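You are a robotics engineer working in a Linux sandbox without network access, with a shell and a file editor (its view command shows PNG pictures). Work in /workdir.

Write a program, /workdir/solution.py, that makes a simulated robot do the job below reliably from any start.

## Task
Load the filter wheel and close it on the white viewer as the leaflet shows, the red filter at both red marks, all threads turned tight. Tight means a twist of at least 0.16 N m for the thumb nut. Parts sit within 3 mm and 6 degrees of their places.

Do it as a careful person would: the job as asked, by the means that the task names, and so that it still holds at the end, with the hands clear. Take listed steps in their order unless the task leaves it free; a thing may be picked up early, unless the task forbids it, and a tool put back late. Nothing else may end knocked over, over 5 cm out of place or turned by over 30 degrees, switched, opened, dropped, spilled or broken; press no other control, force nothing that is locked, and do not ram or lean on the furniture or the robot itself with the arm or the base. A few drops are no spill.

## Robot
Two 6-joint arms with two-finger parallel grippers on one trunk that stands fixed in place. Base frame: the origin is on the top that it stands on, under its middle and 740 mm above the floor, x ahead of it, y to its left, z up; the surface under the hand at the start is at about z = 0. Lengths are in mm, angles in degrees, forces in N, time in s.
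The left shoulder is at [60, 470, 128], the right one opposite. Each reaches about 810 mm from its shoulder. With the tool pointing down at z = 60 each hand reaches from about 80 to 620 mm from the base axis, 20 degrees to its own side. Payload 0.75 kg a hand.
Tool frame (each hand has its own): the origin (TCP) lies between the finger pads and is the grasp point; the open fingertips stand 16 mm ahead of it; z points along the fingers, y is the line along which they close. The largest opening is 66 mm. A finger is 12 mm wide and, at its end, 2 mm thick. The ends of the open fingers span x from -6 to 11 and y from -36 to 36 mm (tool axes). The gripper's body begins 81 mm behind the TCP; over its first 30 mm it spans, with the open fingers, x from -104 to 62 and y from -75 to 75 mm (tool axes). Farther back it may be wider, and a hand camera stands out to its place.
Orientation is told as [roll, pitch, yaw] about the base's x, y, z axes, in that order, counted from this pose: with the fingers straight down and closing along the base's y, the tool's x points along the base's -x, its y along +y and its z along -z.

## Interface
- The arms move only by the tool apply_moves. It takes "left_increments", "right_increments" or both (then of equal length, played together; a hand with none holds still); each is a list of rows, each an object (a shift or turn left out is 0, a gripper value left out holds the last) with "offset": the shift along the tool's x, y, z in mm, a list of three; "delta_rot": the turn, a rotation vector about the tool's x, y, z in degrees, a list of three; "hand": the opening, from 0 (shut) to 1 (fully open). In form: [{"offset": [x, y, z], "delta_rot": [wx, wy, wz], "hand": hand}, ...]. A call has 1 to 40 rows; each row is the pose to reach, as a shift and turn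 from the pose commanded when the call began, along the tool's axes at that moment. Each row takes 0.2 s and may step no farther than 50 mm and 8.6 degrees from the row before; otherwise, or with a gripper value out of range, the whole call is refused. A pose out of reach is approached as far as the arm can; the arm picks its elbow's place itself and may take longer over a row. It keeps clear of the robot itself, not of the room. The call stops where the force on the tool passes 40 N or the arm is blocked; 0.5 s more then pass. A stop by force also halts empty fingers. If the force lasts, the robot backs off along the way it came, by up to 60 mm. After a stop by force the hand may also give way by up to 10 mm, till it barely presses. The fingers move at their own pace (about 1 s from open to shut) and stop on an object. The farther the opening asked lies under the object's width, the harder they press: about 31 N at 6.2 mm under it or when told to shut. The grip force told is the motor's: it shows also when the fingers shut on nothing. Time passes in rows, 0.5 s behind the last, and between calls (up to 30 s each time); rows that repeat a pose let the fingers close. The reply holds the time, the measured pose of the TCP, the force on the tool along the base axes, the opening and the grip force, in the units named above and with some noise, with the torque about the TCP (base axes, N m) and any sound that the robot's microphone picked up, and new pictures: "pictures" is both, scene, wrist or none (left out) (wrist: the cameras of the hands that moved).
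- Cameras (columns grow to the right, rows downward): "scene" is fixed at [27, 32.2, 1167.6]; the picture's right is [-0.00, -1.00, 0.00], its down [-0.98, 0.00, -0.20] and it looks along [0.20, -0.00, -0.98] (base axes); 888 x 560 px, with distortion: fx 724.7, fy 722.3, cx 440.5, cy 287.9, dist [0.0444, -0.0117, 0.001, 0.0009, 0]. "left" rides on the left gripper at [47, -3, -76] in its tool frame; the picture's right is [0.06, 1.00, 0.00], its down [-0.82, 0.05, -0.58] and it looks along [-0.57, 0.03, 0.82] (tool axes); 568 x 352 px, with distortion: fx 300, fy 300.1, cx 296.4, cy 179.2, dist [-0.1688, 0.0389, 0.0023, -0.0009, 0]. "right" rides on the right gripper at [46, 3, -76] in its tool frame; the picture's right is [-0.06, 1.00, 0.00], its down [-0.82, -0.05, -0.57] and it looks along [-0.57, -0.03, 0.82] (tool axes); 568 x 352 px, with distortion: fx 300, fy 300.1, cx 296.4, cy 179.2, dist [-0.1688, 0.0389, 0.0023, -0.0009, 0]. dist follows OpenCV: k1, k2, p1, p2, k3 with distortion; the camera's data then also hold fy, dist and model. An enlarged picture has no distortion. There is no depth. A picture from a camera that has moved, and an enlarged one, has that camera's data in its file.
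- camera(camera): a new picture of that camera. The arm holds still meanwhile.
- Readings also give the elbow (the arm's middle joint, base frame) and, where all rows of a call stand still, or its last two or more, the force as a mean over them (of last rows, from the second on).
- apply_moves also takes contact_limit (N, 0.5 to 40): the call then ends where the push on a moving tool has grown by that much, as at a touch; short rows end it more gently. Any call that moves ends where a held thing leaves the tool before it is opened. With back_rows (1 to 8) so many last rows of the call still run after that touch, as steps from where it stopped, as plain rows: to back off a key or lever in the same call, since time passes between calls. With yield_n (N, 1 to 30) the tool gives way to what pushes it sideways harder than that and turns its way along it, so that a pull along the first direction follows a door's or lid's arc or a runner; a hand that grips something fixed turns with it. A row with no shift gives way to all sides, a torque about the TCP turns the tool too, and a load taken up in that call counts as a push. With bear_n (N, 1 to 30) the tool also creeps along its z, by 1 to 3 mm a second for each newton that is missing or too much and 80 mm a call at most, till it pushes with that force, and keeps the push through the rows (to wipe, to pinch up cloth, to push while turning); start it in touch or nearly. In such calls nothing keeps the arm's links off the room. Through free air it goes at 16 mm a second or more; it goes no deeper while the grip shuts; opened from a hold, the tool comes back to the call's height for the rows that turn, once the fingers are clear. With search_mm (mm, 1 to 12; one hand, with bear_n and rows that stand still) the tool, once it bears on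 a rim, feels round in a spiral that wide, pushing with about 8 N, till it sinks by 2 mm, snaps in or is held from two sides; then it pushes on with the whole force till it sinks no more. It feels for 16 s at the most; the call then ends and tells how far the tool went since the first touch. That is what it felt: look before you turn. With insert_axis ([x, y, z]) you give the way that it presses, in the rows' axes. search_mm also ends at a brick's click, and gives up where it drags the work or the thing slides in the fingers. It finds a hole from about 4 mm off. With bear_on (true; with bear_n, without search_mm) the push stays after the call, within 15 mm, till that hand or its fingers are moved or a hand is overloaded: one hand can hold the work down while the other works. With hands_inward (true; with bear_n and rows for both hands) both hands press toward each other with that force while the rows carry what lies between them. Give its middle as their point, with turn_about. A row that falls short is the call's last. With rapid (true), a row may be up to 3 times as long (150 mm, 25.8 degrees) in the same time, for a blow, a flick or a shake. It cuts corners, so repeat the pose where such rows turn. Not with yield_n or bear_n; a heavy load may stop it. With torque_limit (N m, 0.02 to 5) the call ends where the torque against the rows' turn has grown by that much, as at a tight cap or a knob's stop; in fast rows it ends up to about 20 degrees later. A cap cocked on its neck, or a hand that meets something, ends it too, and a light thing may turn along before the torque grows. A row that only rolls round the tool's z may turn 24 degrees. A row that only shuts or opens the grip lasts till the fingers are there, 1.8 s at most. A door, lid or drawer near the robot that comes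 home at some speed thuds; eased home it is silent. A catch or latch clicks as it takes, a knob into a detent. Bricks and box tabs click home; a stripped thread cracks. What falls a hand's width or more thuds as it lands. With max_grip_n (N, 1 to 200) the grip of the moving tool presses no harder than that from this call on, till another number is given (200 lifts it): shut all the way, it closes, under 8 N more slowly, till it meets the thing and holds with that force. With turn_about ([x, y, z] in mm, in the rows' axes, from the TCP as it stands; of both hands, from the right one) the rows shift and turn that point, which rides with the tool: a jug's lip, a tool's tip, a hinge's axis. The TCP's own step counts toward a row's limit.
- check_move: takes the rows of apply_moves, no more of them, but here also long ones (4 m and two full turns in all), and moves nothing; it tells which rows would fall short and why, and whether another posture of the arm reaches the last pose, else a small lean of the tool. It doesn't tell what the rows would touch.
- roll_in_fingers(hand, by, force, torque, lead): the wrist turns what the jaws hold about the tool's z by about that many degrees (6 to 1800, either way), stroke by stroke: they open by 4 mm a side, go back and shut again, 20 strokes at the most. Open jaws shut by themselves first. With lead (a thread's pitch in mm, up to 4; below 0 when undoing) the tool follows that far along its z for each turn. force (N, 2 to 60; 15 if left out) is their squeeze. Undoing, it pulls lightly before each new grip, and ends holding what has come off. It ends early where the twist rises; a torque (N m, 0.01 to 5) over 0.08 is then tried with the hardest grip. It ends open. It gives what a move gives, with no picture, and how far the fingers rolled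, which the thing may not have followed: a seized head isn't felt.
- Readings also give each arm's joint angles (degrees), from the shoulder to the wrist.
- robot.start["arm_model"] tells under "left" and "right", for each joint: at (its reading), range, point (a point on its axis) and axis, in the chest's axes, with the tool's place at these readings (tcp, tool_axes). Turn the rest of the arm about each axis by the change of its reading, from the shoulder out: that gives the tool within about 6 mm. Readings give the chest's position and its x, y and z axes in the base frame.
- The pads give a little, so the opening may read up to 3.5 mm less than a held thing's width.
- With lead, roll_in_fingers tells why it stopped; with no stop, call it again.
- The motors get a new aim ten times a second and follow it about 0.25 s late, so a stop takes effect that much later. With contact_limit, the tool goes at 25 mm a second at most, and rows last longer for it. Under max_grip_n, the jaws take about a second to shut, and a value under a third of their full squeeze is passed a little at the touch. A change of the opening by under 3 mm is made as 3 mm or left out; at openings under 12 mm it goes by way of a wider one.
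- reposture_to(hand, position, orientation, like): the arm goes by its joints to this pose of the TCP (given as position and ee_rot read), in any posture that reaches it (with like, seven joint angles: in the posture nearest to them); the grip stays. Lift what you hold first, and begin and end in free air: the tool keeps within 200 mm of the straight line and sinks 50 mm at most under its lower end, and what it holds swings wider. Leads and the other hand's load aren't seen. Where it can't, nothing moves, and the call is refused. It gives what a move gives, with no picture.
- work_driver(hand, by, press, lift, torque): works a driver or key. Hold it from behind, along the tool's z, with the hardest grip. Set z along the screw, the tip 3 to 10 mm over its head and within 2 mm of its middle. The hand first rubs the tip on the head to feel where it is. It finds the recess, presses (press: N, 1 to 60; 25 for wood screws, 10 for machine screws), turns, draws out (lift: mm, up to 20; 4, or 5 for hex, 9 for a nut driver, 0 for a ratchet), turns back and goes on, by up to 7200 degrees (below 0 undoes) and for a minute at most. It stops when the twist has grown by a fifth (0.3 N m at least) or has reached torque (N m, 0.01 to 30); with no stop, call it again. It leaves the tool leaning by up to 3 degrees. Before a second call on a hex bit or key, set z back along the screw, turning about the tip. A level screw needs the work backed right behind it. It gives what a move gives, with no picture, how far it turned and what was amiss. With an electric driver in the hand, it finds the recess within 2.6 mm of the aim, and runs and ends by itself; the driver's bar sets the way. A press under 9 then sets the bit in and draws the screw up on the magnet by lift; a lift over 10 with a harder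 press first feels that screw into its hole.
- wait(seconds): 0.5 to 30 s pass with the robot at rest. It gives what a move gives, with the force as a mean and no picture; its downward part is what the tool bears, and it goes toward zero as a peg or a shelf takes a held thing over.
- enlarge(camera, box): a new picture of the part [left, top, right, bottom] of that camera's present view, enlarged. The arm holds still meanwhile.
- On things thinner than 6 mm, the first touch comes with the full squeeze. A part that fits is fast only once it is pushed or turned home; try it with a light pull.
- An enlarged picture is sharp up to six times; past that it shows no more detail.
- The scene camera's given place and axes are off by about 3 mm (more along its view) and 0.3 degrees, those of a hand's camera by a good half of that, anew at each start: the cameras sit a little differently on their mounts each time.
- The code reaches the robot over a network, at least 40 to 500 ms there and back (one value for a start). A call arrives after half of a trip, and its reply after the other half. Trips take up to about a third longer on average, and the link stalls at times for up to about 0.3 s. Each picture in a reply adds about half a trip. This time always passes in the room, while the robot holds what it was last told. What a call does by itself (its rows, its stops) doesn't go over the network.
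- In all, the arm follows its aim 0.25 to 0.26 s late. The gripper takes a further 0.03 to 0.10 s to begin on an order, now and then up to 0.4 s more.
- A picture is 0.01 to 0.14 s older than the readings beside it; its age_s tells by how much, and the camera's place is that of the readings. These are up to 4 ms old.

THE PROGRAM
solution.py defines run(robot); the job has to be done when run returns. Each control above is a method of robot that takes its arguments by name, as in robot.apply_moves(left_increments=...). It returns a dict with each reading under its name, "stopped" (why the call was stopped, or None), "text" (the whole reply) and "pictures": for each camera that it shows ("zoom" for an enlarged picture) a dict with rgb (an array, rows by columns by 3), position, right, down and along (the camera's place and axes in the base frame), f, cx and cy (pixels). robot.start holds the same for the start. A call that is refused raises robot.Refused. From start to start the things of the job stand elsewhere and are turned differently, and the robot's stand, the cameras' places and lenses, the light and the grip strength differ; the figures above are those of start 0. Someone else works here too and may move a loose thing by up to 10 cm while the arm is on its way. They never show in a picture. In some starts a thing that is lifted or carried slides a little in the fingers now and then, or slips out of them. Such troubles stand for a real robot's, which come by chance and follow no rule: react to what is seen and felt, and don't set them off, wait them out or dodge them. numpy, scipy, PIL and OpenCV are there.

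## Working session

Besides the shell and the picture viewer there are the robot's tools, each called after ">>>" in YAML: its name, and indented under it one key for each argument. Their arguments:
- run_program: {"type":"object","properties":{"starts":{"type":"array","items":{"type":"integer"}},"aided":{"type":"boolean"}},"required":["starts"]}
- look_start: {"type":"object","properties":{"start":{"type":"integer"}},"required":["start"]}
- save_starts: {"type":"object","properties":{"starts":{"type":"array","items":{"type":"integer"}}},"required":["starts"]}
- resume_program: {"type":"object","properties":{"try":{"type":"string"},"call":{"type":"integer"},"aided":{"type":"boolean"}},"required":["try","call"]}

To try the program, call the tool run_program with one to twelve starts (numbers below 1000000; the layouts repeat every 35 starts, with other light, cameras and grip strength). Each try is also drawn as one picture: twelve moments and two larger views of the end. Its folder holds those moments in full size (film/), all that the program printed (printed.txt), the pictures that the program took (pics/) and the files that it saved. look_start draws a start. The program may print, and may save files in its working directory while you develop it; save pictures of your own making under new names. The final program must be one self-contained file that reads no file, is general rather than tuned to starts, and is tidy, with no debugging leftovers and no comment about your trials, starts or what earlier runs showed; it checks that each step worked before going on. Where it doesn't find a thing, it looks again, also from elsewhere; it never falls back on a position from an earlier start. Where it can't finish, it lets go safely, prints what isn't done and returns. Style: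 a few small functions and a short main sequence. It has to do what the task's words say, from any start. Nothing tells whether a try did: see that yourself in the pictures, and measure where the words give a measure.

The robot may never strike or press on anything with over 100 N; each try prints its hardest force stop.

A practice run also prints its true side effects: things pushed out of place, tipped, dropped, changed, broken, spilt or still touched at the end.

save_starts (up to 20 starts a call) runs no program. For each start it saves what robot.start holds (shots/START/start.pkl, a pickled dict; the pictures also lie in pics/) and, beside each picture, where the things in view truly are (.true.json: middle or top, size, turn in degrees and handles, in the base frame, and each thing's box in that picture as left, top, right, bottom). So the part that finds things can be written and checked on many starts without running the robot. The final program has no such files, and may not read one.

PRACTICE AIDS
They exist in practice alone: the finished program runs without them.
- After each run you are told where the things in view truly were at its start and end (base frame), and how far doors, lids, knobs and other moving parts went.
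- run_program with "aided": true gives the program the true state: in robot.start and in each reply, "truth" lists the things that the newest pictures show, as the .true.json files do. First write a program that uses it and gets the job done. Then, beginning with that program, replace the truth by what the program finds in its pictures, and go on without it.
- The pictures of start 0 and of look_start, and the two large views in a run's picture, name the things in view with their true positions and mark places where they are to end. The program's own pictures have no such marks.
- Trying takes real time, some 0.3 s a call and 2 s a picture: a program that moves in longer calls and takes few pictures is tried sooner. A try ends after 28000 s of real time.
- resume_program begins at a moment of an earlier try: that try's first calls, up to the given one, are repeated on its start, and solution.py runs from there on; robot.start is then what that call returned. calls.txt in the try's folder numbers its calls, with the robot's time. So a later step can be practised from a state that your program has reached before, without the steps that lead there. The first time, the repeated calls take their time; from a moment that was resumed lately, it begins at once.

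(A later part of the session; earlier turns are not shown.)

```bash
cd /workdir && cat src/h_job.py src/i_steps.py
```

```text
# -------------------------------------------------------------------- moving

TUCKED = np.array([0, -5, 95, 0, 85, 0])
# Hand poses to look round from: bearing from the shoulder toward the middle, distance, height, tilt, turn.
PARKED = (-25, 240, 300, -12, 0)
LOOKOUTS = [(-45, 240, 300, -12, 0), (-10, 200, 200, -25, 0), (55, 240, 300, -12, 0), (35, 200, 200, -25, 0),
            (62, 240, 300, -12, 50), (60, 360, 300, 0, 0), (0, 360, 300, 0, 0), (30, 360, 300, 0, 0)]


class Robot:
    """Moves and looks, keeping the world up to date."""

    def __init__(self, robot):
        self.robot, self.world = robot, World(robot.start)

    def call(self, control, **arguments):
        reply = getattr(self.robot, control)(**arguments)
        for arm in self.world.arms:
            if arm.side + "_position" in reply:
                arm.read(reply)
            if arm.side + "_increments" in arguments and reply["stopped"]:
                arm.slack = -SAG * arm.load(arm.q)
        return reply

    def move(self, paths, pace=.7, pressing=False, **options):
        """Lead each arm through its list of joint readings."""
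        plans = {arm: arm.rows(path, pace) for arm, path in paths.items()}
        count = max(map(len, plans.values()))
        for rows in np.split(np.arange(count), np.arange(40, count, 40)):
            increments = {arm.side + "_increments": arm.increments([steps[min(i, len(steps) - 1)] for i in rows])
                          for arm, steps in plans.items()}
            reply = self.call("apply_moves", **increments, **options)
            for arm, steps in plans.items():
                q, arm.slack = steps[min(rows[-1], len(steps) - 1)]
                if pressing and not reply["stopped"]:
                    arm.slack = arm.slack + q - arm.q
            if reply["stopped"]:
                raise Trouble("a move was stopped: " + reply["stopped"])

    def reaches(self, arm, *goals):
        """Whether the robot would let an arm go through these tool poses."""
        rows = arm.increments(arm.rows([arm.aim(goal) for goal in goals], 1)[-40:])
        return "fall short" not in self.robot.check_move(**{arm.side + "_increments": rows})["text"]

    def grip(self, arm, opening, force=200):
        arm.opening = opening
        self.call("apply_moves", **{arm.side + "_increments": [dict(hand=opening / 66)] * 2}, max_grip_n=force)

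    def roll(self, arm, angle, step=20, **options):
        """Turn the tool about its own axis; two rows at the end let the readings come to rest."""
        angles = [*np.linspace(0, angle, int(abs(angle) / step) + 2)[1:], angle, angle]
        rows = [dict(delta_rot=[0, 0, float(a)]) for a in angles]
        return self.call("apply_moves", **{arm.side + "_increments": rows}, **options)

    def route(self, arm, goal):
        """Joint readings that lead to a tool pose; the arm draws in on its way as far as is needed."""
        points = hand_points(arm.opening)[0]
        for thing in self.world.known():
            if thing.parent is arm:
                points = np.vstack([points, apply(thing.local(), circle(thing.shape.radius, 0, 0, spacing=20)[:, :3])])
        end, routes = arm.aim(goal), []
        for share in (0, .2, .4, .7, 1):
            path = [q + share * (TUCKED - q) * [0, 1, 1, 1, 1, 0] for q in (arm.q, end) if share] + [end]
            along = np.concatenate([np.linspace(a, b, 25) for a, b in zip([arm.q] + path, path)])
            gaps = room(self.world, apply(arm.frame(q=along), points)).min(-1)
            routes.append((min(gaps.min(), gaps[0] - 3, gaps[-1] - 3, 15) - 2 * share, share, path))
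        return max(routes)[2]

    def travel(self, arm, *goals):
        """Go round whatever is in the way to the first tool pose, and straight on to the others."""
        self.move({arm: self.route(arm, goals[0]) + [arm.aim(goal) for goal in goals[1:]]})

    def rise(self, arm, by=None, then=()):
        """Straight up, by default until the hand is clear of everything, and then on to other poses."""
        tool = arm.frame()
        goals = [raised(tool, (by or headroom(tool)) * share / 3) for share in (1, 2, 3)]
        self.move({arm: [arm.aim(goal) for goal in (*goals, *then)]})

    def settle(self, arm, goal, tolerance):
        """Bring the tool to its goal, in as many small moves as friction calls for. True if it gets there."""
        for _ in range(5):
            if (abs(twist(inv(goal) @ arm.frame())) < tolerance).all():
                return True
            self.move({arm: [arm.nudge(goal, np.eye(4))]})
        if (abs(twist(inv(goal) @ arm.frame())) < 2 * np.array(tolerance)).all():
            return True
        arm.balked.append(arm.aim(goal))
        return False

    def look(self, arm, aim=None, within=300):
        """Take a picture with a hand's camera and fit what it shows. Tells what track() said of each thing."""
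        view = self.world.hand_view(arm, self.call("camera", camera=arm.side)["pictures"][arm.side])
        self.world.belief.fade(arm.drift, 1, DRIFT / 4)
        return view, self.world.review(view, within, aim)

    def scene_views(self):
        picture = self.call("camera", camera="scene")["pictures"]["scene"]
        whole = self.world.scene_view(picture)
        yield whole
        eye = inv(whole.camera(self.world.belief.x))
        for x, y in np.mgrid[140:441:300, -400:401:400].reshape(2, -1).T:
            corners = whole.project(apply(eye, [x, y, 0] + np.array([[a, b, 0] for a in (-230, 230) for b in (-280, 280)])))
            corners = (corners - whole.centre + [picture["cx"], picture["cy"]]).clip(0, picture["rgb"].shape[1::-1])
            if np.ptp(corners, axis=0).min() > 40:
                box = np.r_[corners.min(0), corners.max(0)].astype(int).tolist()
                yield self.world.scene_view(self.call("enlarge", camera="scene", box=box)["pictures"]["zoom"])

    @staticmethod
    def lookout(arm, bearing, distance, height, tilt, turn):
        inward = -np.sign(arm.base[1])
        place = pose(*arm.base[:2], rz=inward * bearing) @ pose(distance, 0, height, rz=inward * turn)
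        return place @ pose(ry=-tilt) @ DOWN

    def looks_round(self, first):
        """Views from all cameras, with the hands at one lookout after the other."""
        for number, spot in enumerate(np.roll(LOOKOUTS, -first, 0)):
            self.move({arm: self.route(arm, self.lookout(arm, *spot)) for arm in self.world.arms})
            for view in self.scene_views() if number % 2 == 0 else ():
                self.world.review(view)
                yield view
            for arm in self.world.arms:
                yield self.look(arm, within=2000)[0]

    def survey(self, *things):
        """Look round until the places of these things are known. True if they are.

        What has been lost more than once is sought from other lookouts first, lest the same view mislead again.
        """
        views = self.looks_round(2 * max((thing.losses - 1 for thing in self.world.lost() if thing.losses), default=0))
        while any(thing and thing.root().lost for thing in things):
            view = next(views, None)
            if view is None:
                return False
            self.world.search(view)
        return True

    def find(self, *things):
        if not self.survey(*things):
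            raise Trouble("not found: " + ", ".join(thing.name for thing in self.world.lost()))

    def make_way(self, busy=None):
        """Swing the idle arms away from the middle."""
        for arm in self.world.arms:
            if arm is not busy and abs(arm.q[0]) > 30:
                self.travel(arm, self.lookout(arm, *PARKED))


# ---------------------------------------------------------- handling the parts

def confirm(robot, arm, thing):
    """Check that a thing is where it is believed to be; if it is not, seek it in the same picture."""
    world, root, face = robot.world, thing.root(), robot.world.face(thing)
    root.loosen((1, 1, 0, 0, 0, .5))
    view, seen = robot.look(arm, face)
    if not seen[face]:
        missing = face if face.fell or seen[world.face(root)] else root
        missing.lose()
        if missing.losses > (3 if any(seen.values()) else 1):
            world.doubt(arm)
        world.search(view)
    return bool(seen[face])


def sight(robot, arm, thing, tool):
    """Look at a thing from a tool pose. False if it turns out to be elsewhere."""
    robot.make_way(arm)
    robot.travel(arm, tool)
    return confirm(robot, arm, thing)


def eased(robot, arm, thing, grip):
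    """A grip, shifted away from the arm's foot if the robot would not let the hand so near to it."""
    outward = (thing.frame()[:2, 3] - arm.base[:2]) / radial(thing.frame()[:3, 3] - arm.base)
    for shift in (0, 1.5, 3, 4.5):
        tool = pose(*(shift - 1) * outward) @ thing.frame() @ grip
        if robot.reaches(arm, hovering(tool), raised(tool, 22), tool):
            return inv(thing.frame()) @ pose(*shift * outward) @ thing.frame() @ grip
    return grip


def approach(robot, arm, thing, grip):
    """Bring the open fingers round a thing. False if that doesn't work out."""
    how = HANDLING[thing.name]
    arm.opening = how.width + (12 if thing.parent else 16)
    grip = eased(robot, arm, thing, grip)
    tool, above = thing.frame() @ grip, thing.shape.top - how.height + 14
    robot.travel(arm, hovering(tool), raised(tool, above))
    if confirm(robot, arm, thing) and robot.settle(arm, raised(thing.frame() @ grip, above), (2, 2, 5, 2, 2, 2)):
        robot.move({arm: [arm.nudge(raised(thing.frame() @ grip, 1), np.eye(4))]})
        if confirm(robot, arm, thing) and robot.settle(arm, thing.frame() @ grip, (1.5, 2, 1.5, 2, 2, 2)):
            return True
    robot.rise(arm)
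    return False


def reach_for(robot, thing, best_way):
    """Bring a hand round a thing in the way that best_way(arms) tells. Tells that arm, or None if it failed."""
    way = best_way(robot.world.arms)
    if sight(robot, way.arm, thing, overlook(thing.frame() @ way.grip)):
        way = best_way([way.arm])
        if way.cost < 4 * TOO_COSTLY and approach(robot, way.arm, thing, way.grip):
            return way.arm
    return None


def clasp(robot, arm, thing, force=200):
    robot.grip(arm, 0, force)
    if abs(arm.width - HANDLING[thing.name].width + 1.5) > 4:
        raise Trouble(f"the fingers closed to {arm.width:.0f} mm, which is not the {thing.name}'s width")


def let_go(robot, arm, thing):
    """Stop pressing, and open the fingers."""
    how = HANDLING[thing.name]
    robot.move({arm: [arm.q]})
    robot.grip(arm, how.width + how.leeway)


def check_hold(robot, arm, thing, parent=None):
    """Look how a thing sits in the fingers. True if its parent, too, is where it is believed to be."""
    thing.loosen((.3, .3, .2, .7, .7, .5))
    if parent and parent.shape is WHEEL:
        parent.loosen((0, 0, 0, 0, 0, 1))
    seen = robot.look(arm, thing)[1]
    if arm.width < HANDLING[thing.name].width - 6 or parent and not seen[thing]:
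        raise Trouble(f"the {thing.name} slipped in the fingers")
    return not parent or seen[robot.world.face(parent)] is not False


def pick_up(robot, arm, thing):
    clasp(robot, arm, thing)
    held = inv(arm.frame()) @ thing.frame()
    held[1, 3] -= (held @ [0, 0, HANDLING[thing.name].height, 1])[1]
    thing.put(arm, held, (1.5, 1.5, .8, 2, 2, 2))
    robot.rise(arm, 20)
    check_hold(robot, arm, thing)
    robot.rise(arm, max(CARRY - thing.frame()[2, 3], 10))


def fetch(robot, thing, parent, place):
    """Pick a thing up so that it can go to its place, setting it down on the way if one grip won't do."""
    world, how = robot.world, HANDLING[thing.name]

    def best_way(arms):
        return plan(world, thing, thing.frame(), frame_of(parent) @ place, how.most_tilt if parent else STEEPEST, arms)

    for _ in range(6):
        robot.find(thing, parent)
        if thing.frame()[2, 2] < .5:
            # A filter on its rim is alike on both sides, so the side that is easier to reach counts as its top.
            sides = thing.frame() @ pose(z=[0, thing.shape.top], rx=[0, 180])
            thing.put(None, min(sides, key=lambda side: plan(world, thing, side, side).cost), ASKEW)
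        way = best_way(world.arms)
        if parent and way.cost > TOO_COSTLY:
            spot = waystation(world, thing, parent.frame() @ place)
            fetch(robot, thing, None, spot)
            put_aside(robot, thing, spot)
            continue
        if parent and thing.shape is WHEEL:
            # The wheel will hide the viewer from the hand, so the hand looks at the viewer first.
            if not all(sight(robot, way.arm, parent, over(parent.frame() @ place @ way.grip))
                       for over in (overlook, lambda tool: raised(tool, how.entry + how.lead + 15))):
                continue
        arm = reach_for(robot, thing, best_way)
        if arm:
            return pick_up(robot, arm, thing)
    raise Trouble(f"the {thing.name} could not be picked up")


def misfit(thing, seat):
    """How far a thing is beside its seat, and how high the highest point of its underside is over it."""
    T = inv(seat) @ thing.frame()
    return radial(T[:3, 3]), T[2, 3] + thing.shape.radius * radial(T[2])


def carry(robot, thing, parent, place):
    """Carry a held thing to just over its place. Tells that place, turned to suit the arm."""
    world, arm, how = robot.world, thing.parent, HANDLING[thing.name]
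    for _ in range(4):
        robot.find(parent)
        cost, turn = best_turn(world, thing, frame_of(parent) @ place)
        if cost > 4 * TOO_COSTLY:
            break
        tool = frame_of(parent) @ place @ turn @ inv(thing.local())
        if parent and thing.shape is not WHEEL and not sight(robot, arm, parent, overlook(tool)):
            continue
        tool = frame_of(parent) @ place @ turn @ inv(thing.local())
        clear = how.entry + how.lead if parent else 0
        robot.travel(arm, raised(tool, max(headroom(tool), clear + 20)), raised(tool, clear + 8))
        return place @ turn
    raise Trouble(f"the {thing.name} cannot be brought to its place")


def line_up(robot, thing, parent, place):
    """Poise a held thing so that the shoulder alone takes it into its guide. Tells the joint readings there.

    One joint that moves by itself keeps its course, however friction makes it stick and slip.
    """
    arm, how, shoulder = thing.parent, HANDLING[thing.name], np.arange(6) == SHOULDER
    for attempt in range(16):
        if (attempt % 4 == 0 or attempt == 1) and not check_hold(robot, arm, thing, parent):
            return None
        entry = parent.frame() @ place @ pose(z=how.entry)
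        q = arm.nearest(entry, thing.local(), np.arange(6) != ELBOW)
        poised = np.where(shoulder, q, arm.q)
        best, miss, now = twist(inv(entry) @ arm.frame(q=np.array([q, poised, arm.q])) @ thing.local())
        if not 3 < now[2] - how.lead < 16 or radial(best[3:]) > 1.5:
            robot.move({arm: [arm.aim(entry @ pose(z=how.lead + 8) @ inv(thing.local()))]})
        elif radial(miss) > .45 + .04 * attempt or abs(miss[5]) > 1.5:
            robot.move({arm: [np.where(shoulder, arm.q, q)]})
        else:
            break
    return poised


def circling(arm, thing, seat, radius):
    """Joint readings that lead a held thing once round the seat's axis and onto it, without shoulder or elbow."""
    free, now = ~np.isin(np.arange(6), (SHOULDER, ELBOW)), inv(seat) @ thing.frame()
    offsets = [*circle(radius, 0, 0, spacing=radius * .75)[:, :2], (0, 0)] if radius else [(0, 0)]
    return [arm.nearest(seat @ pose(*(offset - now[:2, 3])) @ now, thing.local(), free) for offset in offsets]


def lower(robot, thing, parent, place, poised):
    """Lower a held thing into its seat, with little force; where it catches, circle it. True if it is seen to be in."""
    arm, how, radii = thing.parent, HANDLING[thing.name], [4, 3, 2, 0]
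    down = np.eye(6)[SHOULDER]
    down /= arm.frame(q=poised)[2, 3] - arm.frame(q=poised + down)[2, 3]
    path = [poised + 9 * down]
    for _ in range(8):
        robot.move({arm: path}, pressing=True)
        robot.world.belief.fade(arm.drift, 1, DRIFT)
        check_hold(robot, arm, thing, parent)
        seat = parent.frame() @ place
        beside, over = misfit(thing, seat)
        if over < how.home or beside > 3.5 or not radii:
            break
        height = (inv(seat) @ thing.frame())[2, 3]
        if height < how.entry - 3:
            path = [arm.aim(seat @ pose(z=max(height - 15, -8)) @ inv(thing.local()))]
        else:
            path = [q + 7 * down for q in circling(arm, thing, seat, radii.pop())]
    return over < how.home and beside < how.play


def set_in(robot, thing, parent, place):
    """Carry a held thing to a place on its parent and lower it there. Tells that place as it was turned."""
    for _ in range(4):
        place = carry(robot, thing, parent, place)
        poised = line_up(robot, thing, parent, place)
        if poised is not None and lower(robot, thing, parent, place, poised):
            return place
        robot.rise(thing.parent)
    raise Trouble(f"the {thing.name} does not go into its place")


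def release(robot, thing, parent, place):
    """Let a thing go at its place, draw back and look at it. True if it is seen."""
    arm = thing.parent
    let_go(robot, arm, thing)
    thing.put(parent, place, (1, 1, 1, 50 / thing.shape.radius, 50 / thing.shape.radius, 2))
    robot.rise(arm, then=[overlook(arm.frame())])
    if parent and parent.shape is WHEEL:
        parent.loosen((0, 0, 0, 0, 0, 3))
    return confirm(robot, arm, thing)


def seated(thing, parent, place):
    """True if a thing was last seen to sit in its place on its parent; it is then taken to stay there."""
    if thing.parent is not parent:
        return False
    beside, over = misfit(thing, parent.frame() @ place)
    if beside > 2 or over > 3:
        return False
    thing.put(parent, place @ pose(rz=heading(inv(place) @ thing.local())), (.3, .3, .3, .3, .3, .5))
    thing.fell = False
    return True


def put_in(robot, thing, parent, place):
    """Set a thing in its place, unless it is there. True if it is then seen to sit there."""
    if seated(thing, parent, place):
        return True
    fetch(robot, thing, parent, place)
    return release(robot, thing, parent, set_in(robot, thing, parent, place)) and seated(thing, parent, place)


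def put_aside(robot, thing, place):
    """Put a held thing down on the table."""
    arm = thing.parent
    place = carry(robot, thing, None, place)
    for _ in range(4):
        robot.move({arm: [arm.aim(place @ pose(z=-3) @ inv(thing.local()))]}, pressing=True)
        if thing.frame()[2, 3] < 2:
            break
    if release(robot, thing, None, pose(*thing.frame()[:2, 3], rz=heading(thing.frame()))):
        thing.put(None, pose(*thing.frame()[:2, 3], rz=heading(thing.frame())), (2, 2, .3, .1, .1, 2))


def recover(robot, thing, seat):
    """Free the hands after trouble: set the thing down if it is still held, or else give up its place as unknown."""
    how = HANDLING[thing.name]
    try:
        if thing.held() and thing.parent.width > how.width - 6:
            robot.rise(thing.parent)
            put_aside(robot, thing, waystation(robot.world, thing, seat))
    except Trouble:
        pass
    for arm in robot.world.arms:
        if arm.opening == 0:
            robot.grip(arm, min(max(arm.width, how.width) + how.leeway, 66))
            if thing.held():
                thing.lose()
        if arm.frame()[2, 3] < CARRY:
            robot.rise(arm)


def turn_to_mark(robot, disc, viewer, period, tolerance):
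    """Turn the wheel, or the cover on it, until it is square with the viewer's red mark."""
    def best_way(arms):
        return plan(robot.world, disc, disc.frame(), disc.frame(), 0, arms)

    def error():
        return wrap(heading(inv(viewer.frame()) @ disc.frame()), period)

    for attempt in range(6):
        robot.find(disc)
        if abs(error()) < tolerance + .2 * attempt:
            return
        try:
            arm = reach_for(robot, disc, best_way)
            if not arm:
                continue
            clasp(robot, arm, disc)
            for _ in range(3):
                disc.loosen((0, 0, 0, 0, 0, 2))
                robot.look(arm, disc)
                if abs(error()) < .4:
                    break
                before = arm.q[5]
                robot.roll(arm, error())
                disc.place = disc.place @ pose(rz=before - arm.q[5])
            let_go(robot, arm, disc)
            robot.rise(arm, then=[overlook(arm.frame())])
            disc.loosen((0, 0, 0, 0, 0, 2))
            confirm(robot, arm, disc)
        except Trouble:
            recover(robot, disc, disc.frame())
    raise Trouble(f"the {disc.name} could not be turned to the red mark")


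# ------------------------------------------------------------------- the nut

STROKE = 150         # the wrist rolls between this angle and its opposite
LEAD = 1.25
NUT_START, NUT_HOME = 85.3, 77.5
TIGHT = .16 + .05 + .055     # N m: the twist asked, the wrist's own friction and a margin


def regrip(robot, arm, nut):
    """Take a new hold on the nut with the wrist turned back."""
    let_go(robot, arm, nut)
    robot.roll(arm, -STROKE - arm.q[5])
    nut.loosen((0, 0, .5, 0, 0, 0))
    if not robot.look(arm)[1][nut]:
        raise Trouble("the nut is not on the post")
    upright = nut.parent.frame() @ pose(z=nut.local()[2, 3])
    grip = grip_pose(HANDLING["nut"], heading(inv(upright) @ arm.frame() @ DOWN), 0)
    if not robot.settle(arm, upright @ grip, (1, 1.5, 2, 1.5, 1.5, 5)):
        raise Trouble("the fingers do not get round the nut")
    clasp(robot, arm, nut, 16)


def run_down(robot, arm, nut):
    """Turn the nut stroke by stroke, with a light grip, until it bears on the cover."""
    for _ in range(14):
        before = arm.q[5]
        stopped = robot.roll(arm, STROKE - before, 12, torque_limit=.1, max_grip_n=16)["stopped"]
        if arm.width < HANDLING["nut"].width - 6:
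            raise Trouble("the nut slipped out of the fingers")
        nut.place = nut.place @ pose(z=(before - arm.q[5]) * LEAD / 360)
        if stopped and nut.local()[2, 3] < NUT_HOME + 1.5 or nut.local()[2, 3] < NUT_HOME - 2:
            return
        regrip(robot, arm, nut)
    raise Trouble("the nut does not run down the thread")


def tighten(robot, arm, nut):
    """Turn the nut on in small steps, with the full grip, until it resists with a safe margin over the twist asked."""
    twists = [0, 0, 0]
    for attempt in range(5):
        if attempt or arm.q[5] > STROKE - 40:
            regrip(robot, arm, nut)
        width = arm.width
        for _ in range(14):
            twists.append(robot.roll(arm, 2.5, max_grip_n=200)[arm.side + "_torque"][2])
            if np.mean(sorted(twists)[-3:]) > TIGHT:
                return
            if arm.width < width - 1.2:
                break
    if max(twists) < TIGHT / 2:
        # It spins freely beside the thread, so it counts as a loose part again.
        nut.put(None, nut.frame(), ASKEW)
    raise Trouble("the nut does not get tight")


def screw_on(robot, nut, viewer, place):
    """Set the nut on the post, unless it is there, and turn it tight. True if it is then seen to be down."""
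    if nut.parent is viewer and radial(nut.local()[:3, 3]) < 5:
        arm = reach_for(robot, nut, lambda arms: plan(robot.world, nut, nut.frame(), nut.frame(), 0, arms))
        if not arm:
            return False
        clasp(robot, arm, nut, 16)
    else:
        fetch(robot, nut, viewer, place)
        arm = nut.parent
        set_in(robot, nut, viewer, place)
        nut.put(viewer, place, (.3, .3, .5, .5, .5, .01))
    run_down(robot, arm, nut)
    tighten(robot, arm, nut)
    let_go(robot, arm, nut)
    robot.rise(arm, then=[overlook(arm.frame())])
    nut.loosen((0, 0, 1, 0, 0, 0))
    return robot.look(arm)[1][nut] and nut.local()[2, 3] < NUT_HOME + 1.5


# ------------------------------------------------------------------- the job

POCKETS = dict(blue=120, yellow=60, red=0, purple=300, green=240, orange=180)


def install(robot, thing, parent, place):
    """Bring a thing to its place, and start over if something goes wrong."""
    thing.seat, fit_in = (parent, place), screw_on if thing.shape is NUT else put_in
    for _ in range(7):
        robot.find(thing, parent)
        try:
            if fit_in(robot, thing, parent, place):
                return
        except Trouble:
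            recover(robot, thing, parent.frame() @ place)
    raise Trouble(f"the {thing.name} could not be put in its place")


def steps(robot):
    """The leaflet's steps: what each brings about, and the call that does it."""
    things = robot.world.things
    viewer, wheel = things["viewer"], things["wheel"]
    yield "the wheel on the viewer", install, wheel, viewer, pose(z=42)
    for colour, angle in POCKETS.items():
        yield f"the {colour} filter in its pocket", install, things[colour], wheel, pose(z=3, rz=angle) @ pose(52)
    yield "the red filter at the viewer's red mark", turn_to_mark, wheel, viewer, 360, 1
    yield "the cover on the wheel", install, things["cover"], wheel, pose(z=18)
    yield "the covered wheel at the red mark", turn_to_mark, things["cover"], viewer, 60, 1.3
    yield "the thumb nut tight", install, things["nut"], viewer, pose(z=NUT_START)


def run(robot):
    robot = Robot(robot)
    to_do = list(steps(robot))
    try:
        robot.survey(*robot.world.things.values())
        while to_do:
            _, step, *parts = to_do[0]
            step(robot, *parts)
            to_do.pop(0)
    except Trouble as trouble:
        print(f"Stopped, as {trouble}. Not done:", ", ".join(result for result, *_ in to_do))
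    robot.make_way()
```

```bash
cd /workdir && cat dev/lib.py && cat src/z_debug.py && grep -v '^ ' runs/041_start134/log.txt | tail -n 130 | head -n 70 | cut -c1-200
```

```text
import glob,pickle,time,json,sys
exec(''.join(open(f).read() for f in sorted(glob.glob('/workdir/src/[a-y]_*.py'))))
np.set_printoptions(precision=2,suppress=True,linewidth=170)
ST=[0,1,3,4,8,9,10,14,19,21,29,32]
NAMES=dict(leaflet='leaflet',viewer='filter viewer',wheel='filter wheel',cover='wheel cover',nut='thumb nut',**{c:c+' filter' for c in HUES})
def truepose(name,t):
    t=t[NAMES[name]]
    if name=='leaflet': return pose(*t['centre'][:2],rz=t['yaw']+90)@pose(-96.5)
    return pose(*t['centre'][:2],rz=t['yaw']-90)
def tile(ims,n):
    h=max(i.shape[0] for i in ims); w=max(i.shape[1] for i in ims)
    ims=[np.pad(i,((0,h-i.shape[0]),(0,w-i.shape[1]),(0,0))) for i in ims]
    while len(ims)%n: ims.append(ims[0]*0)
    return np.vstack([np.hstack(ims[i:i+n]) for i in range(0,len(ims),n)])
def draw(w,view,z=1,names=None,gain=1):
    im=cv2.resize((255*(view.rgb/255)**(1/gain)).astype(np.uint8),None,fx=z,fy=z,interpolation=cv2.INTER_CUBIC); eye=inv(view.camera(w.belief.x))
    sol=[(eye@t.frame(),t.shape) for t in w.known()]
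    cs,_=cv2.findContours(cv2.resize(view.free.astype(np.uint8),None,fx=z,fy=z,interpolation=0),cv2.RETR_LIST,cv2.CHAIN_APPROX_SIMPLE); cv2.drawContours(im,cs,-1,(0,120,255),1)
    for t in w.known():
        if names and t.name not in names: continue
        T=eye@t.frame(); E=view.visible(T,t.edges,sol)
        if not len(E): continue
        u=view.outline(T,E)[0]; p,n,f=view.trace(t.shape,E,T,1.5); g=f&(abs(((p-u)*n).sum(1))<1)
        for a,b in zip(u,g): cv2.circle(im,tuple((((a+.5)*z-.5)*16).astype(int)),16,(0,255,0) if b else (255,0,255),-1,shift=4)
    return im
def save(name,im): cv2.imwrite('/workdir/tmp/'+name+'.png',im[:,:,::-1])
_START=None
def snap(run,n):
    global _START
    p,side,st=pickle.load(open(f'/workdir/runs/{run}/v{n:03d}.pkl','rb')); p['rgb']=cv2.imdecode(p['rgb'],1)
    if _START is None: _START=pickle.load(open('/workdir/shots/0/start.pkl','rb'))
    w=World(_START); w.belief.x,w.belief.P=st['x'],st['P']; A={a.side:a for a in w.arms}
    for a,(q,wd,sl,op) in zip(w.arms,st['arms']): a.q,a.width,a.slack,a.opening=q,wd,sl,op
    for k,(par,pl,attrs) in st['things'].items(): t=w.things[k]; t.parent=None if par is None else A.get(par) or w.things[par]; t.place=pl; vars(t).update(attrs)
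    return w,(w.hand_view(A[side],p) if side else w.scene_view(p))


# ---- development only
import pickle, time, traceback, os
np.set_printoptions(precision=1, suppress=True, linewidth=200)
_log = open('log.txt', 'w'); _S = dict(t=0, n=0, calls=0, depth=0, w=None)
def L(*a): print(f"{_S['t']:.0f} c{_S['calls']}", ' ' * _S['depth'], *a, file=_log, flush=True)
def _state(w):
    return dict(x=w.belief.x.copy(), P=w.belief.P.copy(), arms=[(a.q, a.width, a.slack, a.opening) for a in w.arms],
                things={n: (None if t.parent is None else getattr(t.parent, 'side', None) or t.parent.name, t.place, {k: v for k, v in vars(t).items() if isinstance(v, (bool, int, float, np.bool_))}) for n, t in w.things.items()})
_call = Robot.call
_moves = []
def call(self, control, **kw):
    _S['w'] = self.world
    r = _call(self, control, **kw); _S['t'] = r.get('time_s', _S['t']); _S['calls'] += 1; _S['r'] = r
    if r.get('truth'): L('TRUTH', ' | '.join(f"{t['name'][:9]} {t['centre']} y{t['yaw']} t{t.get('tilt')}" for t in r['truth'] if np.hypot(*(np.array(t['centre'][:2]) - self.world.things['viewer'].frame()[:2, 3])) < 100))
    if r.get('stopped'): L('STOPPED', r['stopped'])
    for line in r['text'].split('\n'):
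        if control == 'roll_in_fingers' or not any(line.startswith(k) for k in ('time_s', 'left_', 'right_', 'chest', 'left joints', 'right joints', 'picture', 'truth')) and line.strip() and control not in ('camera', 'enlarge'): L('TEXT', line[:260])
    return r
Robot.call = call
_move = Robot.move
def move(self, paths, *a, **kw):
    before = {arm: (arm.q, arm.slack) for arm in paths}
    r = _move(self, paths, *a, **kw)
    for arm, p in paths.items():
        _moves.append((arm.side, *before[arm], p[-1], arm.q, len(p), kw.get('pressing', False), _S['t']))
        if VERBOSE: L('mv', arm.side[0], np.round(p[-1] - before[arm][0], 2).tolist(), 'miss', np.round(arm.q - p[-1], 2).tolist(), 'F', _S['r'][arm.side + '_ft_force'])
    return r
Robot.move = move
_View = View.__init__
def vinit(self, picture, camera, arm=None):
    _View(self, picture, camera, arm); _S['n'] += 1; self.n = _S['n']
    p = dict(picture); p['rgb'] = cv2.imencode('.png', p['rgb'], [cv2.IMWRITE_PNG_COMPRESSION, 1])[1]
    pickle.dump((p, arm and arm.side, _state(_S['w'])), open(f'v{self.n:03d}.pkl', 'wb'))
View.__init__ = vinit
_match = World.match
def match(self, view, thing, roughly=None):
    r = _match(self, view, thing, roughly)
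    if r and roughly is None:
        T = inv(view.camera(self.belief.x)) @ thing.frame(); d = twist(inv(T) @ r.pose)
        near = norm(T[:3, 3]) < 260
        _S.setdefault('m', []).append(f"{thing.name[:3]} {r.share:.2f}/{r.surprise:.0f}/w{r.whole:.2f}/b{r.blur:.0f}" + (f" {d}" if near and (thing.held() or thing.shape.radius > 50 or thing.parent is None) else ''))
    return r
World.match = match
_review = World.review
def review(self, view, *a):
    _S['m'] = []; r = _review(self, view, *a); L(f'v{view.n}', ' | '.join(_S['m'])); return r
World.review = review
_doubt = World.doubt
def doubt(self, arm): L('DOUBT', arm.side); _doubt(self, arm)
World.doubt = doubt
_circling = circling
def circling(arm, thing, seat, radius): L('circle', thing.name, radius); return _circling(arm, thing, seat, radius)
_seek = World.seek
def seek(self, view, thing):
    _seek(self, view, thing)
    if not thing.lost: L(f'v{view.n} found', thing.name, thing.frame()[:3, 3], round(float(heading(thing.frame()))), *(['on', thing.parent.name, 'tilt', round(float(np.degrees(np.arccos(thing.frame()[2, 2]))))] if thing.parent else []))
World.seek = seek
_settle = Robot.settle
def settle(self, arm, goal, *a, **kw):
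    c = _S['calls']; r = _settle(self, arm, goal, *a, **kw); L('settle', _S['calls'] - c, twist(inv(goal) @ arm.frame())); return r
Robot.settle = settle
_roll = Robot.roll
def roll_(self, arm, angle, *a, **kw):
    f = arm.q[5]; r = _roll(self, arm, angle, *a, **kw); L('roll', round(float(angle), 1), 'got', round(float(arm.q[5] - f), 1), 'Mz', r[arm.side + '_torque'][2], 'w', arm.width, r[arm.side + '_grip_force'], 'nutz', round(float(_S['w'].things['nut'].local()[2, 3]), 1)); return r
Robot.roll = roll_
_misfit = misfit
def misfit(thing, seat):
    r = _misfit(thing, seat); L('misfit', thing.name, np.array(r), twist(inv(seat) @ thing.frame())); return r
def _wrap(name):
    f = globals()[name]
    def g(*a, **kw):
        L('>', name, *[getattr(x, 'name', None) or x.side for x in a if isinstance(x, (Thing, Arm))]); _S['depth'] += 1
        try: r = f(*a, **kw)
        except Trouble as e: L('TROUBLE', e); raise
        finally: _S['depth'] -= 1
        if name == 'clasp': L('width', a[1].width, 'q', a[1].q)
        if name == 'line_up': L('<', 'line_up False' if r is None else twist(inv(a[2].frame() @ a[3]) @ a[1].parent.frame(q=r) @ a[1].local()), 'over', round(float((inv(a[2].frame() @ a[3]) @ a[1].frame())[2, 3]), 1))
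        elif isinstance(r, (bool, float, np.floating, np.bool_)): L('<', name, r)
        if name in ('install', 'turn_to_mark'): T = _S['w'].things; L('wheelyaw', round(float(wrap(heading(inv(T['viewer'].frame()) @ _S['w'].face(T['wheel']).frame()), 60)), 1))
        return r
    globals()[name] = g
for _n in 'install sight line_up approach clasp pick_up lower let_go carry release seated put_aside screw_on tighten turn_to_mark recover waystation'.split():
    if _n in globals(): _wrap(_n)
_run = run
def run(robot):
    try: _run(robot)
    except Exception: L(traceback.format_exc()); print(traceback.format_exc()[-300:])
    pickle.dump((_moves, {k: v for k, v in robot.start.items() if k != 'pictures'}, _state(_S['w'])), open('end.pkl', 'wb'))
VERBOSE = True

_reaches = Robot.reaches
def reaches(self, arm, *goals):
    raw = self.robot
    class Spy:
        def check_move(_, **kw):
            r = raw.check_move(**kw); _S['calls'] += 1; _S['rep'] = r['text']; return r
    self.robot = Spy()
    try: r = _reaches(self, arm, *goals)
    finally: self.robot = raw
    if not r: L('reaches', r, arm.aim(goals[-1]), repr(_S['rep'][:150]))
    return r
Robot.reaches = reaches
1585 c904       mv l [0.0, 0.0, 0.0, 0.0, 0.0, 0.0] miss [0.0, 0.01, 0.0, -0.01, -0.12, -0.0] F [-3.7, 2.2, 10.2]
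1588 c906      mv l [0.3, -15.09, -3.7, 0.07, 18.86, 0.18] miss [-0.03, 0.13, -0.34, 0.04, -0.19, 0.09] F [3.9, -2.0, -0.7]
1588 c907      v298 nut 0.91/1/w0.80/b3 [-0.3 -1.3  0.   0.1 -0.5 -0. ]
1588 c907     < release True
1588 c907    > waystation nut
1588 c907    > sight left nut
1607 c908     mv l [-0.09, -0.09, 0.31, 0.23, -0.22, -0.48] miss [0.06, -0.3, 0.19, -0.04, 0.15, -0.22] F [4.0, -1.3, -0.1]
1607 c909     v299 nut 0.94/0/w0.82/b3 [ 0.2  0.4  0.   0.  -0.   0. ]
1607 c909    < sight True
1607 c909    > approach left nut
1609 c911     mv l [-0.3, 12.4, 1.59, 0.05, -14.06, -0.03] miss [0.06, 0.12, 0.11, 0.01, -0.06, -0.01] F [0.1, -1.1, 1.8]
1609 c912     v300 nut 0.89/0/w0.74/b3 [ 0.  -0.   0.2  0.  -0.  -0. ]
1609 c912     settle 0 [ 0.7  0.3  1.3  0.   0.2 -0.1]
1611 c913     mv l [-0.06, 2.47, 1.47, 0.0, -4.11, 0.0] miss [0.06, -0.07, -0.1, 0.08, 0.33, 0.14] F [1.3, 0.2, 3.0]
1611 c914     v301 nut 0.88/0/w0.71/b3 [ 0.1  0.3  0.   0.  -0.   0. ]
1612 c915     mv l [0.0, 0.0, 0.0, -0.14, 0.0, 0.0] miss [-0.1, 0.17, 0.09, 0.03, -0.25, 0.05] F [0.8, 0.1, 2.3]
1612 c915     settle 1 [ 0.1 -0.5 -0.4  0.1  0.1  0.2]
1612 c915    < approach True
1612 c915    > pick_up left nut
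1612 c915     > clasp left nut
1613 c916     width 28.1 q [-30.6  21.6 107.2   3.6  52.7   2.4]
1614 c917     mv l [-0.0, -2.33, -1.4, 0.02, 3.74, -0.03] miss [-0.12, 0.09, -0.27, 0.15, -0.03, -0.19] F [1.4, -0.2, -4.4]
1614 c918     v302 nut 0.94/0/w0.53/b5 [ 0.1 -0.2  0.1  0.4  0.4 -0. ]
1616 c919     mv l [-0.0, -7.38, -8.99, 0.03, 16.41, -0.07] miss [-0.07, -0.36, 0.39, 0.19, -0.18, -0.12] F [0.8, 0.0, -2.8]
1616 c919    > put_aside nut
1616 c919     > carry nut
1618 c920      mv l [-0.01, 8.68, 10.28, -0.02, -19.12, 0.31] miss [-0.01, 0.23, -0.4, -0.2, 0.41, 0.16] F [0.5, -0.6, 1.9]
1619 c921     mv l [0.02, 1.11, 1.13, 0.2, -2.49, -0.15] miss [0.04, -0.41, -0.15, -0.12, 0.5, 0.26] F [-3.4, 0.2, 16.2]
1619 c921     > release nut
1619 c921      > let_go left nut
1620 c922       mv l [0.0, 0.0, 0.0, 0.0, 0.0, 0.0] miss [-0.01, -0.05, 0.07, -0.0, -0.12, -0.01] F [-1.9, -0.6, 11.3]
1623 c924      mv l [0.36, -15.23, -3.36, 0.05, 18.66, 0.28] miss [-0.35, -0.23, -0.11, 0.26, 0.15, -0.41] F [4.0, -3.2, 0.9]
1623 c925      v303 nut 0.90/0/w0.78/b3 [-0.3 -0.8  0.1  0.3 -0.4 -0. ]
1623 c925     < release True
1623 c925    > waystation nut
1623 c925    > sight left nut
1642 c926     mv l [-0.09, 0.87, -0.6, -0.04, 0.34, -0.18] miss [0.07, -0.11, 0.29, -0.02, -0.18, 0.2] F [-3.5, 1.6, -1.5]
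1642 c927     v304 nut 0.93/0/w0.82/b3 [-0.   0.1  0.   0.  -0.  -0. ]
1642 c927    < sight True
1642 c927    > approach left nut
1644 c929     mv l [-0.38, 12.25, 1.45, 0.03, -13.73, -0.52] miss [-0.07, 0.18, -0.24, -0.0, 0.44, -0.38] F [-0.4, 0.0, 1.2]
1644 c930     v305 nut 0.90/0/w0.75/b3 [ 0.2  0.4  0.3  0.  -0.  -0. ]
1644 c930     settle 0 [-0.2 -0.7  0.3  0.   0.4 -0.3]
1645 c931     mv l [0.12, 2.35, 1.9, 0.0, -4.62, 0.43] miss [-0.06, 0.07, 0.49, -0.0, -0.72, 0.14] F [-0.2, -0.7, 1.7]
1645 c932     v306 nut 0.89/0/w0.72/b3 [-0.4 -0.1 -0.1  0.1 -0.  -0. ]
1645 c932     settle 0 [ 1.   0.   1.4  0.  -0.2  0.2]
1645 c932    < approach True
1645 c932    > pick_up left nut
1645 c932     > clasp left nut
1647 c933     width 28.1 q [-30.7  21.5 107.9   3.7  51.8   3. ]
1648 c934     mv l [-0.0, -2.37, -1.38, 0.01, 3.76, -0.02] miss [-0.01, 0.17, -0.63, 0.02, 0.34, -0.1] F [0.0, -0.4, -4.0]
1648 c935     v307 nut 0.94/0/w0.51/b5 [ 0.2  0.2 -0.1  0.6 -0.   0. ]
1650 c936     mv l [-0.0, -7.41, -8.83, 0.03, 16.29, -0.06] miss [0.09, -0.17, 0.16, 0.2, -0.04, -0.07] F [0.6, 0.1, -2.5]
1650 c936    > put_aside nut
1650 c936     > carry nut
1652 c937      mv l [0.09, 8.43, 10.7, -0.47, -19.63, 0.39] miss [-0.2, 0.09, -0.32, -0.02, 0.57, -0.48] F [1.2, -0.3, 2.7]
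1653 c938     mv l [0.21, 1.27, 1.04, -0.0, -2.65, 0.51] miss [-0.09, -0.36, -0.17, -0.45, 0.37, 0.28] F [-2.8, 0.6, 15.7]
1653 c938     > release nut
1653 c938      > let_go left nut
1654 c939       mv l [0.0, 0.0, 0.0, 0.0, 0.0, 0.0] miss [0.01, -0.04, 0.06, -0.01, -0.12, 0.01] F [1.2, 0.4, 11.2]
1658 c941      mv l [0.4, -15.74, -3.35, 0.21, 19.16, -0.0] miss [-0.08, -0.45, 0.03, -0.01, -0.19, 0.05] F [4.1, -2.2, 0.0]
1658 c942      v308 nut 0.94/0/w0.81/b3 [ 0.1 -1.1  0.1  0.6 -0.3 -0. ]
1658 c942     < release True
1658 c942    > sight left nut
1659 c943     mv l [-0.55, 1.96, -1.71, 0.97, 1.24, -1.49] miss [0.18, -0.01, 0.19, -0.04, -0.06, 0.26] F [-4.1, 2.5, -2.5]
1659 c944     v309 nut 0.92/0/w0.79/b3 [-0.2  0.7  0.1  0.  -0.  -0. ]
1659 c944    < sight True
1659 c944    > waystation nut
1659 c944    > sight left nut
1675 c945     mv l [-0.18, -0.11, -0.07, 0.04, 0.08, -0.27] miss [-0.12, 0.17, -0.39, 0.24, 0.16, -0.51] F [0.9, 0.0, -1.9]
```

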